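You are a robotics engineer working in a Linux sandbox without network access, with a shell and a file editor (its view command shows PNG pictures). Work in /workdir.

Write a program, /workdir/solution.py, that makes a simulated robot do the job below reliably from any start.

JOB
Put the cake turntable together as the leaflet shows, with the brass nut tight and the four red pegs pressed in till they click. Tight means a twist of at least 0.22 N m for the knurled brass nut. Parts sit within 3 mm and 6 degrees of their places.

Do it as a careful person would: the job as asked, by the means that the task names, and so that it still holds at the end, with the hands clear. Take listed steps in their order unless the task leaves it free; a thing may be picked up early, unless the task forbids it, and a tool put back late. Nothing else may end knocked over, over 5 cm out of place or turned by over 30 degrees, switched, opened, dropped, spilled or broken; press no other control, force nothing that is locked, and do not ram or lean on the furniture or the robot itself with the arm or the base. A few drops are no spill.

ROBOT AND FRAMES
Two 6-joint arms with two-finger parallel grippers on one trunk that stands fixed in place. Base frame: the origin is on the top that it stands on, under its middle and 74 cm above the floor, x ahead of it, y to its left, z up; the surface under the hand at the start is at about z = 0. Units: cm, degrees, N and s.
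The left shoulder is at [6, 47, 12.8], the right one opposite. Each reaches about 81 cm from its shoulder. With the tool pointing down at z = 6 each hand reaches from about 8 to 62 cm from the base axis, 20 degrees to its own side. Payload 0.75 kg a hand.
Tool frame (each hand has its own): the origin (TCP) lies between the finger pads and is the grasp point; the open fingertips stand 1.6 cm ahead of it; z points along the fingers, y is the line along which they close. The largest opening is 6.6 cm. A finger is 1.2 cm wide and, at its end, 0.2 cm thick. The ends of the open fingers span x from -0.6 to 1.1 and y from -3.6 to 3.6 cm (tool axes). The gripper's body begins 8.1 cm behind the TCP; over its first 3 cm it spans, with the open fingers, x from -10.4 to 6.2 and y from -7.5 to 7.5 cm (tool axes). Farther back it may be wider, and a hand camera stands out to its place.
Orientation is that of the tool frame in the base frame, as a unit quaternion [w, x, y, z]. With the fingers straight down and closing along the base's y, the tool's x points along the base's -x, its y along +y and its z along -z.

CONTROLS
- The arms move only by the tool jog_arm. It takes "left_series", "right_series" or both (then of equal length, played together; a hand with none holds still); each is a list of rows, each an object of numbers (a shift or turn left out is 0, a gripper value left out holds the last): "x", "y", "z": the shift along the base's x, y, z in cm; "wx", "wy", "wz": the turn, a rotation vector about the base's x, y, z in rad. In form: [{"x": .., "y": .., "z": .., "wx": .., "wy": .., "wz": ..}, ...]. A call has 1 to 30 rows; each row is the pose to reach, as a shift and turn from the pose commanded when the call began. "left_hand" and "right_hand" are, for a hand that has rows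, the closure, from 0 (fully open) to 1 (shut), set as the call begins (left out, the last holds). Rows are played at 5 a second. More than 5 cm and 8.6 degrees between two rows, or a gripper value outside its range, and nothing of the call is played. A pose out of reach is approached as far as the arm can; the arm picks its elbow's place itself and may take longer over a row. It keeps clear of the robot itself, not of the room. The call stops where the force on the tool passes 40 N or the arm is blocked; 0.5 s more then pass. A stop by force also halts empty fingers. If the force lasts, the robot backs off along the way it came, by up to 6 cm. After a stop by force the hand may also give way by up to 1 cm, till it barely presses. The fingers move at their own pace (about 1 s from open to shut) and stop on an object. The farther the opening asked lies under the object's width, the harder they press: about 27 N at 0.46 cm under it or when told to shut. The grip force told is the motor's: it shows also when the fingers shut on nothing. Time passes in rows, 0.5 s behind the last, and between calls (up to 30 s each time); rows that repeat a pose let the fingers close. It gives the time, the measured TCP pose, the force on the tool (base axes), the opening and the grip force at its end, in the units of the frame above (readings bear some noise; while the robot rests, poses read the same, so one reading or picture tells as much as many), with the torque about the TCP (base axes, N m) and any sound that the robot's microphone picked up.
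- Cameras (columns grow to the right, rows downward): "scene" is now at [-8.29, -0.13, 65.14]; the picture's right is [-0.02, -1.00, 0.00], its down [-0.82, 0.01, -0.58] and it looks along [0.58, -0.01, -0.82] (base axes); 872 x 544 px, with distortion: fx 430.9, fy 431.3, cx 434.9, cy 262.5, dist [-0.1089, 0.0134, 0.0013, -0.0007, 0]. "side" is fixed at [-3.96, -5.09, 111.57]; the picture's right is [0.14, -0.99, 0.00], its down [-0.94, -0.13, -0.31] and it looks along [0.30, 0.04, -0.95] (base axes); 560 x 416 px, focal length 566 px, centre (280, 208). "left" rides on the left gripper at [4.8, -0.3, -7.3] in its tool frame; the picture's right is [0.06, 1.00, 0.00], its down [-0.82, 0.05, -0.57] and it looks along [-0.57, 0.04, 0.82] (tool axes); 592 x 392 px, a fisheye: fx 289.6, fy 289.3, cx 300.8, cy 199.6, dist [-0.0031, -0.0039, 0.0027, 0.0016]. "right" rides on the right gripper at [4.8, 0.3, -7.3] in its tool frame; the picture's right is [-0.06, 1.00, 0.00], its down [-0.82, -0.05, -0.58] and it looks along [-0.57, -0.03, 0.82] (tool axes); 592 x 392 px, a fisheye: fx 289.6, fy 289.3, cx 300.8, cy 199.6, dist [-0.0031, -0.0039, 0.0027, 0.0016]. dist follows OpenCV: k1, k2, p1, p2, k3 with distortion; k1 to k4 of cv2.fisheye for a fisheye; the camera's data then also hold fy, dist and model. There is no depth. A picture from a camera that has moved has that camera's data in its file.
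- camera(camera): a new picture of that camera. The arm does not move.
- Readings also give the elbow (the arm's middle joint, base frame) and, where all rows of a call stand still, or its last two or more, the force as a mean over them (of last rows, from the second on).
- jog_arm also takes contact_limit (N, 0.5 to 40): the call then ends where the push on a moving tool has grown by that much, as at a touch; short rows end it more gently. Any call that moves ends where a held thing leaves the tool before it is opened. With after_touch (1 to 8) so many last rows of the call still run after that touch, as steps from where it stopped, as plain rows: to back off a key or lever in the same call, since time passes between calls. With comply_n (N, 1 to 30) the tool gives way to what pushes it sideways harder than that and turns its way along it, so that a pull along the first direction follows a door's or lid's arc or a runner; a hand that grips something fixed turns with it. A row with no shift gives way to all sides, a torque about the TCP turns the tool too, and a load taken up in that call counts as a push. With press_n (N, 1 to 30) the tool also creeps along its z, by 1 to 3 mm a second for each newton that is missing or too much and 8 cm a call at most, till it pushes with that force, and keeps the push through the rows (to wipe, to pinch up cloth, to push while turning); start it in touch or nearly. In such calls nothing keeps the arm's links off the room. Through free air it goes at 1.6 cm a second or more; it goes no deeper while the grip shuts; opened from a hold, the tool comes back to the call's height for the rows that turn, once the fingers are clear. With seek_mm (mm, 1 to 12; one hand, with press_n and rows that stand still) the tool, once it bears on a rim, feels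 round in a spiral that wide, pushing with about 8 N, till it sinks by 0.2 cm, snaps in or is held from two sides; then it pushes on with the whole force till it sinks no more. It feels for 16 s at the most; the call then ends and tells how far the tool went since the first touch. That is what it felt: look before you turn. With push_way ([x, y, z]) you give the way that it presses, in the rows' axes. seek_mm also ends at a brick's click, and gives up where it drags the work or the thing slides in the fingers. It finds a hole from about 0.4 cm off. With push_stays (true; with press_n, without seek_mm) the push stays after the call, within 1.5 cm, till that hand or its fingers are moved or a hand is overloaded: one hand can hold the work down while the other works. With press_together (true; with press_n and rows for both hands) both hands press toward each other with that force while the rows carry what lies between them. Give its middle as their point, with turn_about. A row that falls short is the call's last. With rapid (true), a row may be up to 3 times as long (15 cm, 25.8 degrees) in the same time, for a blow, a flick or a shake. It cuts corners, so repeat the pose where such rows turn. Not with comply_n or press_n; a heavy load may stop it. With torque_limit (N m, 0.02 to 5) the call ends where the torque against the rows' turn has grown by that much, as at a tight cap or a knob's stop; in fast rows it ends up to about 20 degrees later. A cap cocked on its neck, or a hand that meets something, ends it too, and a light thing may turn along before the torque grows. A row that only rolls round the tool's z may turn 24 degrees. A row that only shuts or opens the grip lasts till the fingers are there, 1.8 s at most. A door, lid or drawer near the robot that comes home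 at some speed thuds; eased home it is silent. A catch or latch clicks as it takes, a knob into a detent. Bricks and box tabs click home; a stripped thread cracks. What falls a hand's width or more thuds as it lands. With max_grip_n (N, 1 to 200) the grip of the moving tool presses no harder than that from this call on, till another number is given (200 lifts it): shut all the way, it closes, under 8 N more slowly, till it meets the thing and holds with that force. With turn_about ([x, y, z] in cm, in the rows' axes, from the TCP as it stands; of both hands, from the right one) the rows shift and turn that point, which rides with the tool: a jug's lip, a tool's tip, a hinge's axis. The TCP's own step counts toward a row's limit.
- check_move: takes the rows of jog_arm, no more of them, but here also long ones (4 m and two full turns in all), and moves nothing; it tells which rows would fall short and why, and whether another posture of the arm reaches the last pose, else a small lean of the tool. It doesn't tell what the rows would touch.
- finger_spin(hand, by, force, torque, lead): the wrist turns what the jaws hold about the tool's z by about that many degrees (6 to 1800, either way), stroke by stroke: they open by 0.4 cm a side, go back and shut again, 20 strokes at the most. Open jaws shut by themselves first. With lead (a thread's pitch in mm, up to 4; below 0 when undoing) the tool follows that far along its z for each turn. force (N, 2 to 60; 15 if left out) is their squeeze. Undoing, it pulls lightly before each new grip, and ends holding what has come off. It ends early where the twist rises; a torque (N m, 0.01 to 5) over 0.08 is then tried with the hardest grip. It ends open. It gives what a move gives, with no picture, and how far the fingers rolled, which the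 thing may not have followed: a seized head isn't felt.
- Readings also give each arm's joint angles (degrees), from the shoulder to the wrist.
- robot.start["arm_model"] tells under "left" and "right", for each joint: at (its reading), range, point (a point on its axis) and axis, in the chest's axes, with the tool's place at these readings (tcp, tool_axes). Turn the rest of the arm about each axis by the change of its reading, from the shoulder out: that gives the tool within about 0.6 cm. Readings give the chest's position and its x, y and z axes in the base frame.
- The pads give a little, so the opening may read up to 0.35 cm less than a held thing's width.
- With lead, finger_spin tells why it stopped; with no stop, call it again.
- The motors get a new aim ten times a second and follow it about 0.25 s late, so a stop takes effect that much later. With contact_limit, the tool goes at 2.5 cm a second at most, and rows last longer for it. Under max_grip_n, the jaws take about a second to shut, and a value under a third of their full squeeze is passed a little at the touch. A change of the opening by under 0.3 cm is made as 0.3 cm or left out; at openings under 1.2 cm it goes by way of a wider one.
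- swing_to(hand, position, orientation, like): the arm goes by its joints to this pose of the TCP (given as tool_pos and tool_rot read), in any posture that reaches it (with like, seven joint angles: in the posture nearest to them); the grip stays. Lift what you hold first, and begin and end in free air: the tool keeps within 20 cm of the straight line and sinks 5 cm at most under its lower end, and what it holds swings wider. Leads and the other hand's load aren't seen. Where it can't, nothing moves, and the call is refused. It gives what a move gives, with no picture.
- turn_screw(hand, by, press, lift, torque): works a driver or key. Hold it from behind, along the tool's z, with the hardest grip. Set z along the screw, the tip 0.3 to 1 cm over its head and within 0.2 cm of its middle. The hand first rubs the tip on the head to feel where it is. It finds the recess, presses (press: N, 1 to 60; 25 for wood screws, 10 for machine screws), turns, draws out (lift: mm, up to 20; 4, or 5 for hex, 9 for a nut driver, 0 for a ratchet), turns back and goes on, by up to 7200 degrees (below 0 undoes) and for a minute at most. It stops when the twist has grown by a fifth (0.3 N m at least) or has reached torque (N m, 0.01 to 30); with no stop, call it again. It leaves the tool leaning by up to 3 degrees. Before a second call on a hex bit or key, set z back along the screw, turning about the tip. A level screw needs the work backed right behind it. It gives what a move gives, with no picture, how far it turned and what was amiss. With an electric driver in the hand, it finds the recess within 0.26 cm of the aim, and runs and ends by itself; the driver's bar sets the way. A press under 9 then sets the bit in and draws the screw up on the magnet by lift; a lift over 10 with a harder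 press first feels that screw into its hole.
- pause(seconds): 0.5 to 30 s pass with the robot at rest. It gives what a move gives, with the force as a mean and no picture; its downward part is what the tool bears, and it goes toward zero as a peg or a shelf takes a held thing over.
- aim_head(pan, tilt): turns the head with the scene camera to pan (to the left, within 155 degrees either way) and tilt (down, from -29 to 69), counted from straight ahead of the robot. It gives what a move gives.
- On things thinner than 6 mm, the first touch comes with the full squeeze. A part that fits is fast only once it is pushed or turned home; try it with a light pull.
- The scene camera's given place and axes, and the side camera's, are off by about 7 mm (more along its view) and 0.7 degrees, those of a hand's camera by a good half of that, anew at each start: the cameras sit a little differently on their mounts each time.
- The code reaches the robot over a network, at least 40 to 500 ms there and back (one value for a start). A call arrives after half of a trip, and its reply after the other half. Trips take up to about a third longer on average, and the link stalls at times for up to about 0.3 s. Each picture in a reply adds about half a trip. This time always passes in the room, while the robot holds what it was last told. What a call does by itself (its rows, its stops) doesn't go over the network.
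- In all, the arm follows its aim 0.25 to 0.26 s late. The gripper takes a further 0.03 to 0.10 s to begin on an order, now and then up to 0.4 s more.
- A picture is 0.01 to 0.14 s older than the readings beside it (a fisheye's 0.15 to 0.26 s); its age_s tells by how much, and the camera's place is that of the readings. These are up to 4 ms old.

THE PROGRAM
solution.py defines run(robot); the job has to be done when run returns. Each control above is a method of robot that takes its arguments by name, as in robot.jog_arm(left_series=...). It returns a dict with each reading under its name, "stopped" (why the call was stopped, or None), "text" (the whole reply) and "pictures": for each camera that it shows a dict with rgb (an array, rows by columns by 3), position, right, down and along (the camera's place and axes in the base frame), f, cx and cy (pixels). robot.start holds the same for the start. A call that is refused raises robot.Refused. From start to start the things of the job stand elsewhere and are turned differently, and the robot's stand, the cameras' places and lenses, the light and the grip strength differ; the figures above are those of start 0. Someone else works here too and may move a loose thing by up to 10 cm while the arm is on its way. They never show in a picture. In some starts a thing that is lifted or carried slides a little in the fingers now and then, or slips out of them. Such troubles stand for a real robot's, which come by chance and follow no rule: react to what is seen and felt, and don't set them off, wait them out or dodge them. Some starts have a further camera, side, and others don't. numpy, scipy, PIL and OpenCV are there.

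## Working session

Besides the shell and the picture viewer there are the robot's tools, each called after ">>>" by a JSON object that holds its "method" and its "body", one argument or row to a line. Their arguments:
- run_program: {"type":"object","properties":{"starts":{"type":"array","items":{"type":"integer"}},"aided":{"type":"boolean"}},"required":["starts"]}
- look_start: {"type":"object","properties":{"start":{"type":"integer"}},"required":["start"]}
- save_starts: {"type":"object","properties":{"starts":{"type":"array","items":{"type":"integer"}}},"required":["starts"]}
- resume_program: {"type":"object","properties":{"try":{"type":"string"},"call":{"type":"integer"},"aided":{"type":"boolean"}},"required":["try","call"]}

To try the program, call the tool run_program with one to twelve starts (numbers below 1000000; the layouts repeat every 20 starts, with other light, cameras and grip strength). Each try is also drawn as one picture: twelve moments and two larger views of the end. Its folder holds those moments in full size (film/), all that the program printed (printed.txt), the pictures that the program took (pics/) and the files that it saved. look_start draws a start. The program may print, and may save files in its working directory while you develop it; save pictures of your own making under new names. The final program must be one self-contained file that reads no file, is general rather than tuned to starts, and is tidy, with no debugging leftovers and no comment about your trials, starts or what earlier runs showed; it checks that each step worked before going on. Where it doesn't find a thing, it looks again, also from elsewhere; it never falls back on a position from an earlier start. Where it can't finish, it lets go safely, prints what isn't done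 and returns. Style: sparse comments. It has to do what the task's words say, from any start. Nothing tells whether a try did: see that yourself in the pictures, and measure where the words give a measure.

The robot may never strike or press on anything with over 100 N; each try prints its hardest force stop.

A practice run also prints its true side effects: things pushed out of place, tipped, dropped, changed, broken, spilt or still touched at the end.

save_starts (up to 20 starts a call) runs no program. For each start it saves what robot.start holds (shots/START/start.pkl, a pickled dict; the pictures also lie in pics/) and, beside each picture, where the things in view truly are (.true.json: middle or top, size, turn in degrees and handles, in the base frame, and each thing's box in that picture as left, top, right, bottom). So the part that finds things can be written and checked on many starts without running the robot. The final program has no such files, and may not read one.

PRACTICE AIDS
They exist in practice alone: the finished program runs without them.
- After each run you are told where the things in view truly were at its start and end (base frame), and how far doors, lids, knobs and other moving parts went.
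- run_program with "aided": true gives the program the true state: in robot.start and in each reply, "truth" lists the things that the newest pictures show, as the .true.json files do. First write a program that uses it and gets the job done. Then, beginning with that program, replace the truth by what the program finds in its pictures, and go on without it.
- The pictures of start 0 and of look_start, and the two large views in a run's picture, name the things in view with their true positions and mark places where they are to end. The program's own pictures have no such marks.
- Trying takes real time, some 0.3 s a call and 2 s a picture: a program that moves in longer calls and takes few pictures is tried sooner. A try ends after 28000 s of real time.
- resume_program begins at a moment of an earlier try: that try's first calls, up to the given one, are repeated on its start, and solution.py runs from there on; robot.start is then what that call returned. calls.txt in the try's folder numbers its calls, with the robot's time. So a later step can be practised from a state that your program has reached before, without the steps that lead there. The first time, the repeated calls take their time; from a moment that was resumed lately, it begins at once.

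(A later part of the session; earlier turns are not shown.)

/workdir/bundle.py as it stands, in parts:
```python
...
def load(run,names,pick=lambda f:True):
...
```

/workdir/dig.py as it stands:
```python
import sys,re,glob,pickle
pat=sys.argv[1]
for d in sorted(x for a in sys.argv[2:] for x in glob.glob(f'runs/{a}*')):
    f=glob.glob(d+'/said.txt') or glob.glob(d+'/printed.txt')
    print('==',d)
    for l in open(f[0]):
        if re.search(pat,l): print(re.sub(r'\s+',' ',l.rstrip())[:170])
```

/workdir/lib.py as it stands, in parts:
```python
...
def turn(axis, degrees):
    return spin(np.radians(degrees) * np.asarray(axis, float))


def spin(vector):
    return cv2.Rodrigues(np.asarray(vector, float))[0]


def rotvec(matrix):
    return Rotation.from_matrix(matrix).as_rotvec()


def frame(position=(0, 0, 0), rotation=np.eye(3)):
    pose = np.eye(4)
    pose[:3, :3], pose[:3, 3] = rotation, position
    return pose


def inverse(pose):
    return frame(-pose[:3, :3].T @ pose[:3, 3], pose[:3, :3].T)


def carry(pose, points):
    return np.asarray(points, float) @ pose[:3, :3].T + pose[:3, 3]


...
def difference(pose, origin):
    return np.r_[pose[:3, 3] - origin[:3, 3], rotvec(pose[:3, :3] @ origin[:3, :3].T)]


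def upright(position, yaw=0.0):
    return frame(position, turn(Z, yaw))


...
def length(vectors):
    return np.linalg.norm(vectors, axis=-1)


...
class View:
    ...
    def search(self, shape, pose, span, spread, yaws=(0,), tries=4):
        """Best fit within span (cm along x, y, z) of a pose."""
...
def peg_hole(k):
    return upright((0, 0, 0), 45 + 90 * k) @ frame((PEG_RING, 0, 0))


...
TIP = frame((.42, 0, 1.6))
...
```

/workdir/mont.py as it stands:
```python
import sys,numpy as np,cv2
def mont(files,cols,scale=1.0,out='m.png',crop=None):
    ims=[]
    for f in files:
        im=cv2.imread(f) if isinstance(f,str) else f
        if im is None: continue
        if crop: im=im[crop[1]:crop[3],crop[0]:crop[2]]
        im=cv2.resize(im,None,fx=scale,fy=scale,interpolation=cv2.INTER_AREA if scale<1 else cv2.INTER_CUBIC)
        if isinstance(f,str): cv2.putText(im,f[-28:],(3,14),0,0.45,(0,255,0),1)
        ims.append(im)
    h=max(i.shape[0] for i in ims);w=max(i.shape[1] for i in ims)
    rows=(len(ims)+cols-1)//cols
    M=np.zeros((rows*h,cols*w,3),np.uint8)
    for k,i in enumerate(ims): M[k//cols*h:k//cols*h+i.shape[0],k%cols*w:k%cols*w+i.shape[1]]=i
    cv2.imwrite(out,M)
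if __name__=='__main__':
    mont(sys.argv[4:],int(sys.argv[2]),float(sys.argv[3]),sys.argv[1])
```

```bash
cd /workdir; python3 dig.py 'EXP|   #' 022
```

```text
== runs/022_start20
[350 506s] EXP drift [-0.01 0.02 -0.12 -0.17 -2.1 0.07]
[356 512s] EXP sunk 0 (0.3, 0) [-0.06 0.15 -0.65] [ 7.2 -7.5 3.1] [([40.4, 8.2, 12.3], -91.0, 1)] [([36.3, 2.6, 9.9], -84.0, 0)]
 # 357 jog_arm ['the left tool went since the first touch: [-0.2, 0.07, -0.02]']
[358 529s] EXP seek [ 0.03 0.25 -0.64] [-5.7 5.5 9.3] [([40.3, 8.2, 12.3], -92.0, 3)] [([36.3, 2.5, 9.9], -83.0, 0)]
[372 542s] EXP drift [-0.01 0.03 -0.12 -0.17 -2.39 0.07]
[374 544s] EXP sunk 0 (0.3, 0) [-0.08 0.09 -0.63] [ 4.8 -6.8 5.3] [([40.2, 7.9, 12.3], -90.0, 2)] [([36.3, 2.5, 9.9], -83.0, 0)]
 # 375 jog_arm ['the left tool went since the first touch: [-0.18, 0.02, -0.01]']
[376 561s] EXP seek [ 0.02 0.18 -0.64] [-5.1 4.2 9.5] [([40.1, 7.9, 12.3], -91.0, 1)] [([36.3, 2.4, 9.9], -83.0, 0)]
[388 572s] EXP drift [-0.02 0.02 -0.11 -0.22 -2.38 0.09]
[390 574s] EXP sunk 0 (0.3, 0) [-0.25 0.19 -0.62] [ 6.4 -8.2 3.1] [([40.7, 7.6, 12.3], -91.0, 1)] [([36.4, 2.4, 9.9], -85.0, 0)]
 # 391 jog_arm ['the left tool went since the first touch: [-0.11, -0.04, -0.02]']
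[392 592s] EXP seek [-0.29 0.42 -0.62] [ 0.8 -2.5 9.2] [([40.7, 7.5, 12.3], -93.0, 2)] [([36.3, 2.4, 9.9], -88.0, 0)]
[397 597s] EXP end [([40.4, 6.1, 12.1], 6.0, 90)] [([36.2, 2.6, 9.9], -86.0, 0)]
[419 624s] EXP drift [-0.01 0.04 0.01 0.01 -1.19 -0. ]
[425 630s] EXP sunk 1 (0, 0.3) [ 0.02 0.12 -0.61] [ 3.9 -6.8 3.3] [([30.8, 7.0, 12.3], -99.0, 2)] [([36.2, 2.5, 9.9], -85.0, 0)]
 # 426 jog_arm ['the left tool went since the first touch: [0.4, -0.28, -0.63]', 'heard: snap', 'stopped in row 2 (left hand): it sank and bears again, or is held from tw
[427 640s] EXP seek [-0.44 0.62 0.01] [-1.9 2.7 0.6] [([31.3, 6.6, 11.7], -100.0, 3)] [([36.4, 2.4, 9.9], -84.0, 0)]
[431 643s] EXP end [([31.6, 7.0, 11.7], -104.0, 3)] [([36.5, 2.5, 9.9], -87.0, 0)]
[449 665s] EXP drift [ 0.01 0.02 0.02 0.03 -0.87 -0.01]
[453 669s] EXP sunk 2 (-0.3, 0) [-0.01 0.08 -0.73] [ 6.3 -10.1 4.1] [([32.1, -1.9, 12.3], -103.0, 1)] [([36.5, 2.6, 9.9], -87.0, 0)]
 # 454 jog_arm ['the left tool went since the first touch: [-0.14, 0.05, 0.0]']
[455 687s] EXP seek [ 0.03 0.27 -0.77] [0. 0.7 8.3] [([32.0, -1.9, 12.3], -104.0, 3)] [([36.3, 2.5, 9.9], -86.0, 0)]
[462 692s] EXP drift [ 0.01 0.03 0.02 0.06 -1.05 -0.02]
[464 694s] EXP sunk 2 (-0.3, 0) [ 0.05 0. -0.69] [ 6. -11.6 2.8] [([31.7, -2.0, 12.3], -104.0, 0)] [([36.4, 2.6, 9.9], -87.0, 0)]
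 # 465 jog_arm ['the left tool went since the first touch: [-0.13, 0.13, 0.0]']
[466 712s] EXP seek [ 0.07 0.09 -0.72] [-2.7 4.5 7.9] [([31.7, -2.0, 12.3], -105.0, 2)] [([36.4, 2.6, 9.9], -86.0, 0)]
[485 728s] EXP drift [ 0.01 0.02 0.01 0.04 -0.88 -0.02]
[487 730s] EXP sunk 2 (-0.3, 0) [-0.07 0.23 -0.62] [ 5.6 -11.1 2. ] [([32.0, -2.3, 12.3], -105.0, 1)] [([36.3, 2.6, 9.9], -86.0, 0)]
 # 488 jog_arm ['the left tool went since the first touch: [0.02, -0.02, -0.5]', 'heard: snap', 'stopped in row 2 (left hand): it sank and bears again, or is held from tw
[489 736s] EXP seek [-0.22 0.53 -0.02] [-2.6 3.6 -1.3] [([32.1, -2.5, 11.6], -105.0, 4)] [([36.4, 2.5, 9.9], -85.0, 0)]
[493 740s] EXP end [([32.2, -2.4, 11.6], -105.0, 4)] [([36.5, 2.6, 9.9], -85.0, 0)]
[518 769s] EXP drift [ 0.06 0.01 -0.04 0.08 -1.43 -0.03]
[524 775s] EXP sunk 3 (0, -0.3) [-0.04 0.11 -0.71] [ 8.6 -11.6 4.9] [] [([36.4, 2.5, 9.9], -85.0, 0)]
 # 525 jog_arm ['the left tool went since the first touch: [0.04, 0.03, -0.66]', 'heard: snap', 'stopped in row 2 (left hand): it sank and bears again, or is held from tw
[526 788s] EXP seek [-0.27 0.3 -0.1 ] [-2.6 1.1 -0.3] [] [([36.3, 2.5, 9.9], -85.0, 0)]
[530 792s] EXP end [] [([36.4, 2.5, 9.9], -84.0, 0)]
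```

```bash
cd /workdir; cat > an2.py <<'E'
import pickle,numpy as np,glob,sys
from lib import *
np.set_printoptions(precision=2,suppress=True,linewidth=200)
for d in sorted(x for a in sys.argv[1:] for x in glob.glob(f'runs/{a}*')):
    F=pickle.load(open(d+'/fits.pkl','rb'));L={l['n']:l for l in pickle.load(open(d+'/log.pkl','rb'))}
    out=[]
    for f,g in zip(F,F[1:]):
        if f['name']=='held' and g['name']=='platter' and f['n']==g['n']:
            T=L[f['n']]['r']['truth']
            pl=[t for t in T if 'platter' in t['name']][0]
            peg=g['hand']@inverse(f['hand'])@f['poses'][0]
            c=carry(peg,(0,0,-1.1))
            holes=[(g['poses'][0]@peg_hole(k))[:3,3] for k in range(4)];h=min(holes,key=lambda h:length(h-c))
            tp=[np.array(t['centre']) for t in T if 'peg' in t['name'] and length(np.array(t['centre'][:2])-c[:2])<3 and t['centre'][2]>12.4]
            if not tp: continue
            th=min([(upright(np.r_[pl['centre'][:2],11.3],pl['yaw'])@peg_hole(k))[:3,3] for k in range(4)],key=lambda h:length(h-tp[0]))
            R=turn(Z,-48).T
            out.append(np.r_[f['n'],(c-h)[2],R@((c-h)-(tp[0]-th))])
    out=np.array(out)
    if len(out):
        lo=out[out[:,1]<2.6];hi=out[out[:,1]>=2.6]
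        print(d,'low',len(lo),lo[:,2:].mean(0),lo[:,2:].std(0),'high',hi[:,2:].mean(0),hi[:,2:].std(0))
        if len(sys.argv)==2: print(lo)
E
python3 an2.py 021 020; python3 an2.py 022
```

```text
runs/020_start5 low 4 [ 0.02 -0.08  0.07] [0.07 0.11 0.04] high [ 0.04 -0.13  0.01] [0.01 0.01 0.11]
runs/021_start20 low 5 [ 0.12 -0.   -0.06] [0.04 0.05 0.04] high [ 0.18 -0.    0.15] [0.05 0.06 0.03]
runs/021_start21 low 4 [ 0.03 -0.06 -0.02] [0.06 0.08 0.04] high [ 0.1  -0.02  0.04] [0.06 0.11 0.03]
runs/021_start22 low 3 [-0.05 -0.02  0.04] [0.03 0.07 0.03] high [-0.06  0.01  0.06] [0.05 0.07 0.03]
runs/021_start28 low 3 [0.03 0.02 0.05] [0.03 0.04 0.02] high [ 0.06 -0.04  0.08] [0.05 0.03 0.02]
runs/021_start29 low 4 [ 0.02  0.01 -0.02] [0.03 0.09 0.02] high [ 0.03 -0.03 -0.07] [0.05 0.04 0.06]
runs/022_start20 low 15 [ 0.1  -0.03 -0.05] [0.09 0.08 0.08] high [ 0.12 -0.04  0.07] [0.   0.02 0.21]
[[337.     2.35   0.29   0.04   0.15]
 [341.     1.25   0.18  -0.03  -0.05]
 [346.     1.66   0.19   0.07  -0.04]
 [362.     2.36   0.13  -0.    -0.14]
 [368.     1.78   0.1    0.04  -0.12]
 [380.     2.4    0.23   0.04  -0.2 ]
 [386.     1.93   0.15   0.04  -0.07]
 [415.     1.96   0.07   0.08  -0.14]
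 [446.     1.45   0.08  -0.01  -0.05]
 [459.     1.98   0.07  -0.11  -0.02]
 [462.     1.63   0.05  -0.1    0.03]
 [470.     2.2   -0.05  -0.19  -0.1 ]
 [476.     1.78  -0.02  -0.14  -0.02]
 [481.     1.59   0.02  -0.09  -0.01]
 [484.     1.68  -0.02  -0.09  -0.02]]
```

```bash
cd /workdir; grep -E "^\[(45[6-9]|46[0-4]|38[0-9]|390) " runs/022_start20/said.txt | grep -v held | sed 's/  */ /g' | cut -c1-150; python3 - <<'E'
import pickle,numpy as np
L={l['n']:l for l in pickle.load(open('/workdir/runs/022_start20/log.pkl','rb'))}
for n in list(range(456,465))+list(range(384,391)):
    r=L[n]['r']
    if L[n]['name']=='camera': print(n,[t['centre'] for t in r['truth'] if 'peg' in t['name'] and t['centre'][2]>12.2],[(t['centre'],t['yaw']) for t in r['truth'] if 'platter' in t['name']])
    else: print(n,r['left_tool_pos'],r['left_joint angles'],r['left_contact_force'])
E
```

```text
[380 565s] left platter [37.38 2.22 11.36] rv[0.4 0.2 5.5] 76 0.92 [ 0. 1.3 -2. 1.4 -0.3 -1.4]
[380 565s] to go [ 0.2 -0.34 -2.05]
[385 570s] settled [ 0. 0.04 -1.55]
[386 570s] left platter [37.45 2.18 11.31] rv[-0. -0.1 5.7] 71 0.94 [ 0. 1.3 -2. 1.4 -0.2 -1.4]
[386 570s] to go [ 0.15 -0.12 -1.58]
[388 572s] settled [ 0.02 0.01 -1.49]
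[388 572s] EXP drift [-0.02 0.02 -0.11 -0.22 -2.38 0.09]
[390 574s] EXP sunk 0 (0.3, 0) [-0.25 0.19 -0.62] [ 6.4 -8.2 3.1] [([40.7, 7.6, 12.3], -91.0, 1)] [([36.4, 2.4, 9.9], -85.0, 0)]
[459 690s] left platter [37.24 2.41 11.38] rv[0.3 0.2 3.8] 57 0.89 [-0. 1.6 -2.7 1.5 0.5 -1.2]
[459 690s] to go [-0.04 -0.12 -1.63]
[461 692s] settled [-0.01 0.01 -1.33]
[462 692s] left platter [37.28 2.37 11.33] rv[-0. -0.1 3.4] 48 0.96 [-0. 1.6 -2.7 1.5 0.5 -1.2]
[462 692s] to go [ 0.08 -0.15 -1.28]
[462 692s] settled [ 0. -0.01 -1.33]
[462 692s] EXP drift [ 0.01 0.03 0.02 0.06 -1.05 -0.02]
[464 694s] EXP sunk 2 (-0.3, 0) [ 0.05 0. -0.69] [ 6. -11.6 2.8] [([31.7, -2.0, 12.3], -104.0, 0)] [([36.4, 2.6, 9.9], -87.0, 0)]
456 [31.95, -1.44, 14.0] [61.8, 21.1, 0.0, 82.4, 0.2, 48.3, -1.1] [-2.6, 4.2, 9.5]
457 [31.87, -1.19, 14.55] [61.6, 21.4, 0.0, 80.2, 0.5, 52.2, -1.2] [-4.0, 5.9, -1.9]
458 [31.91, -1.69, 15.04] [61.6, 24.6, 0.0, 73.1, 1.1, 60.2, 0.1] [-5.4, 8.9, -2.0]
459 [[31.9, -2.1, 13.3]] [([36.3, 2.6, 9.9], -87.0)]
460 [31.96, -1.57, 14.55] [61.6, 23.8, 0.0, 75.7, 0.8, 57.2, -0.8] [6.3, -12.6, 0.4]
461 [31.81, -1.63, 14.68] [61.6, 23.6, 0.0, 75.8, 1.4, 57.0, -1.0] [4.5, -9.2, -1.1]
462 [[31.8, -2.1, 12.9]] [([36.3, 2.6, 9.9], -87.0)]
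463 [31.74, -1.54, 14.02] [61.6, 22.9, 0.0, 78.5, 1.4, 53.9, -1.3] [6.0, -11.6, 2.8]
464 [[31.7, -2.0, 12.3]] [([36.4, 2.6, 9.9], -87.0)]
384 [40.32, 8.31, 14.69] [47.8, 18.0, 0.0, 84.1, 1.9, 56.0, -2.1] [3.4, -2.9, -4.6]
385 [40.28, 8.17, 14.94] [47.8, 17.8, 0.0, 84.1, 2.3, 55.9, -2.1] [6.0, -7.2, -0.6]
386 [[40.4, 7.7, 13.3]] [([36.4, 2.4, 9.9], -85.0)]
387 [40.33, 8.09, 14.83] [47.8, 17.7, 0.0, 84.5, 2.3, 54.9, -2.5] [7.2, -7.1, -0.5]
388 [40.32, 8.17, 14.82] [47.9, 17.7, 0.0, 84.5, 2.0, 55.1, -1.1] [7.1, -7.1, -1.2]
389 [40.49, 8.12, 13.91] [47.9, 17.3, 0.0, 87.5, 1.9, 50.6, -2.4] [6.4, -8.2, 3.1]
390 [[40.7, 7.6, 12.3]] [([36.4, 2.4, 9.9], -85.0)]
```

```bash
cd /workdir; cat > an3.py <<'E'
import pickle,numpy as np,glob,json,sys
from lib import *
np.set_printoptions(precision=2,suppress=True,linewidth=200)
d='runs/021_start20'
L=pickle.load(open(d+'/log.pkl','rb'))
js=sorted(glob.glob(d+'/pics/*.json'));js=[j for j in js if 'true' not in j and not j.split('/')[-1].startswith('000')]
cams=[i for i,l in enumerate(L) if l['name']=='camera']
print(len(js),len(cams),list(L[cams[5]]['r'].keys()));print(open(js[5]).read()[:600])
rows=[]
for i,j in zip(cams,js):
    if L[i]['kw']['camera']!='left': continue
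    k=i-1
    while 'left_tool_pos' not in L[k]['r']: k-=1
    r=L[k]['r'];w,x,y,z=r['left_tool_rot'];T=frame(r['left_tool_pos'],Rotation.from_quat([x,y,z,w]).as_matrix())
    c=json.load(open(j));C=frame(c['position'],spin(rotvec(np.array([c[a] for a in('right','down','along')]).T)))
    rows.append((L[i]['n'],T,C))
M=inverse(rows[0][1])@rows[0][2]
E=np.array([np.r_[n,difference(C@inverse(M)@TIP,T@TIP)*[1,1,1,57,57,57]] for n,T,C in rows])
print(E[:,1:].std(0),np.percentile(length(E[:,1:4]),[50,75,90,100]));print(E[length(E[:,1:4])>.1])
E
python3 an3.py
```

```text
117 117 ['stopped', 'text', 'taken', 'truth']
{"position": [42.45, 5.88, 15.7], "right": [0.9523, -0.3011, -0.0489], "down": [-0.0537, -0.3232, 0.9448], "along": [-0.3003, -0.8972, -0.324], "f": 289.6, "cx": 300.8, "cy": 199.6, "fy": 289.3, "dist": [-0.0031, -0.0039, 0.0027, 0.0016], "model": "fisheye", "age_s": 0.18}
[0.07 0.06 0.04 0.05 0.05 0.05] [0.13 0.17 0.24 0.32]
[[  8.    -0.05   0.08  -0.05   0.11   0.05   0.09]
 [ 10.     0.     0.22  -0.04   0.05   0.    -0.  ]
 [ 12.    -0.03   0.23  -0.09   0.1    0.06  -0.04]
 [ 14.     0.01   0.19  -0.08   0.06   0.07   0.  ]
 [ 25.    -0.01   0.21  -0.06   0.13   0.01  -0.01]
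 [ 27.    -0.05   0.12  -0.03  -0.01   0.04  -0.01]
 [ 29.    -0.01   0.17  -0.05   0.02   0.02   0.05]
 [ 31.    -0.04   0.19  -0.02   0.04   0.04   0.1 ]
 [ 33.    -0.04   0.18  -0.06   0.18   0.07  -0.04]
 [ 37.    -0.04   0.08  -0.1    0.01   0.06   0.04]
 [ 48.    -0.04   0.16  -0.04   0.16   0.07  -0.07]
 [ 50.    -0.03   0.2   -0.06   0.09   0.04  -0.01]
 [ 52.    -0.03   0.2   -0.04   0.02   0.14   0.05]
 [201.    -0.04   0.08  -0.06   0.04  -0.     0.  ]
 [203.    -0.03   0.12  -0.02   0.13   0.08  -0.05]
 [205.    -0.03   0.12  -0.03   0.11   0.06  -0.06]
 [212.    -0.08   0.11  -0.03   0.02   0.08  -0.11]
 [214.    -0.03   0.09  -0.06  -0.01   0.06  -0.01]
 [216.    -0.06   0.1   -0.02   0.     0.08  -0.02]
 [218.    -0.04   0.1    0.03   0.08   0.01  -0.05]
 [222.    -0.03   0.13  -0.15   0.06   0.14   0.06]
 [224.    -0.05   0.12  -0.03   0.08   0.11   0.04]
 [233.     0.22   0.11   0.     0.12   0.1    0.  ]
 [244.     0.22   0.1   -0.02   0.07  -0.04   0.11]
 [253.     0.18   0.08  -0.03   0.23  -0.06   0.09]
 [263.     0.17   0.21   0.01   0.09  -0.15   0.05]
 [266.    -0.05   0.1   -0.04   0.08   0.05  -0.1 ]
 [268.    -0.06   0.09  -0.02   0.12   0.14   0.05]
 [272.    -0.05   0.09  -0.04   0.1    0.06   0.02]
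 [276.    -0.03   0.1   -0.03   0.06   0.11  -0.03]
 [282.    -0.06   0.1   -0.02   0.1    0.02   0.02]
 [292.    -0.07   0.11  -0.05   0.08  -0.01  -0.11]
 [298.     0.12   0.25  -0.16   0.04   0.06  -0.03]
 [300.     0.12   0.24  -0.1    0.1    0.08   0.01]
 [304.     0.09   0.23  -0.13   0.16  -0.01   0.01]
 [309.     0.14   0.14  -0.17   0.09   0.03  -0.02]
 [329.    -0.08   0.07  -0.08  -0.03   0.     0.05]
 [333.    -0.07   0.07  -0.03   0.08   0.08  -0.05]
 [337.    -0.05   0.08  -0.06   0.09   0.11  -0.05]
 [341.    -0.06   0.1   -0.01   0.06   0.04   0.  ]
 [346.    -0.07   0.11  -0.03   0.04   0.11  -0.04]
 [359.    -0.08   0.1   -0.03   0.13   0.02   0.04]
 [363.    -0.04   0.11  -0.03   0.01   0.01  -0.03]
 [365.    -0.04   0.1   -0.03  -0.02   0.05  -0.01]
 [369.    -0.06   0.1   -0.08   0.08   0.1   -0.02]
 [372.    -0.04   0.12   0.     0.08   0.08  -0.01]
 [385.    -0.06   0.14  -0.01   0.08   0.05   0.03]
 [387.    -0.06   0.14  -0.06   0.1    0.1   -0.04]
 [389.    -0.06   0.09  -0.04   0.02   0.14  -0.05]
 [396.    -0.05   0.11  -0.07   0.     0.08   0.06]
 [402.    -0.05   0.13  -0.03   0.04   0.1   -0.02]
 [418.    -0.05   0.1    0.     0.1    0.14  -0.05]
 [420.    -0.06   0.1   -0.04   0.06   0.04   0.05]
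 [422.    -0.05   0.07  -0.06  -0.04   0.05  -0.02]
 [428.    -0.03   0.1   -0.09  -0.     0.03   0.06]
 [434.    -0.07   0.1   -0.05   0.06   0.04   0.02]
 [445.    -0.06   0.08  -0.02  -0.     0.15  -0.05]]
```

```bash
cd /workdir; python3 - <<'E'
import re,glob,numpy as np
from lib import *
np.set_printoptions(precision=2,suppress=True,linewidth=200)
for d in sorted(glob.glob('runs/021*')):
    t=open(d+'/printed.txt').read().split('\n');out=[];cur=None
    for l in t:
        m=re.search(r'width [\d.]+ (?:[\d.]+ )?\[(.*?)\]',l)
        if m and len(m[1].split())==3: cur=np.array(m[1].split(),float);first=True
        m=re.search(r'\] held \[(.*?)\]',l)
        if m and first: out.append((np.array(m[1].split(),float)-cur)[[0,2]]);first=False
    print(d[-2:],' '.join(f'{a:.2f},{b:.2f}' for a,b in out))
E
python3 dig.py 'seated .* -0.57|width 5|width [01]\.[789]|lifted|heading' 021 | cut -c1-130
```

```text
20 0.05,-0.23 0.06,-0.12 -0.14,-0.31 0.02,-0.15 -0.07,-0.13 0.00,-0.12 0.01,-0.01 0.09,-0.18 -0.03,-0.07 -0.15,0.07 -0.11,-0.03 -0.05,-0.08 0.03,0.07 -0.13,-0.17
21 -0.01,-0.05 -0.06,0.01 0.11,-0.09 0.01,-0.06 -0.02,-0.02 0.00,-0.01 0.06,-0.12 -0.04,-0.05 -0.02,0.05 -0.01,0.01 -0.02,0.03 -0.09,0.14 -0.06,0.03 -0.03,0.02
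22 0.10,0.01 -0.07,0.08 0.02,-0.07 0.08,-0.03 0.07,0.00 0.06,-0.01 -0.01,0.09 0.06,-0.02 -0.04,-0.03 -0.11,-0.04 0.03,-0.01 -0.02,0.04 -0.15,-0.09 0.01,-0.04
23 0.36,-0.29 0.03,-0.03
28 -0.03,0.19 0.04,0.04 0.02,-0.10 -0.01,0.08 -0.04,-0.08 0.02,-0.11 -0.01,-0.11 -0.02,-0.07 -0.02,-0.06 -0.11,0.10 0.05,-0.05 -0.03,0.06 -0.03,-0.01 -0.05,0.01
29 -0.01,0.01 0.00,0.00 0.02,-0.05 -0.11,0.01 0.03,-0.01 -0.02,-0.15 -0.02,-0.03 0.00,-0.03 -0.08,0.14 0.06,-0.14 -0.08,0.05 -0.09,0.04 0.01,0.00 -0.03,-0.02
== runs/021_start20
[199 264s] width 5.08 [0.29 0. 0.4 ] rv[ 9.6 -159.7 -2.1]
[295 426s] heading -85 2.5 4.26
[307 445s] width 1.85 [0. 4.6 3.9]
[309 450s] lifted 0.77 [ 2.2 0.6 -11.4] [([40.9, 32.8, 17.2], -90.0, 4)]
== runs/021_start21
[208 303s] width 5.12 [0.17 0. 0.46] rv[ 7.3 -154.7 -1.4]
[345 538s] heading -85 2.5 8.6
[357 558s] width 1.79 [-1.5 2.5 1.2]
[359 563s] lifted 0.86 [ 1.3 1. -10.2] [([40.3, 31.8, 16.9], -90.0, 1)]
== runs/021_start22
[213 345s] width 5.11 [0.21 0. 0.33] rv[ 4.8 -155.1 -0.8]
[316 544s] heading -85 2.5 4.56
[329 568s] width 1.76 [0.1 1.1 3.9]
[331 573s] lifted 0.78 [ -2. -0.4 -10.3] [([35.4, 27.3, 17.5], -88.0, 5)]
== runs/021_start23
== runs/021_start28
[197 290s] width 5.0 [0.15 0. 0.37] rv[ 15. -154.2 -3.8]
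[313 488s] heading -85 2.5 4.37
[322 506s] width 1.9 [1.8 2.5 4.5]
[324 511s] lifted 0.78 [ -0.5 -0.1 -10.4] [([40.3, 31.0, 17.4], -91.0, 4)]
== runs/021_start29
[160 272s] seated [-0.05 0.51 -0.57 -0.03 1.11 0.55] 50 1.0 [([30.7, 3.3, 7.1], 2.0, 0)]
[208 360s] width 5.03 [0.18 0. 0.31] rv[ 15. -154. -3.6]
[342 639s] heading -85 2.5 3.24
[351 658s] width 1.84 [1.4 2.5 2.2]
[353 663s] lifted 0.78 [-1.7 -0.1 -9.4] [([41.6, 26.4, 17.3], -90.0, 4)]
```

```bash
cd /workdir; python3 - <<'E'
import pickle,cv2,numpy as np,glob,re
from mont import mont
run='022_start20'
F=[f for f in pickle.load(open(f'runs/{run}/fits.pkl','rb')) if f['name']=='held']
ims=[]
for f in [F[i] for i in (0,2,8,-3)]:
    im=cv2.imread(f"runs/{run}/v{f['n']:04d}_held.jpg")[170:430,450:750]
    cv2.putText(im,f"{run[-2:]} {f['n']} {f['number']}",(3,14),0,.5,(0,255,0));ims.append(im)
mont(ims,4,1,'m1.png')
E
ls runs/022_start20/pics | head -5
```

```text
369_right.json
369_right.png
372_left.json
372_left.png
374_left.json
```

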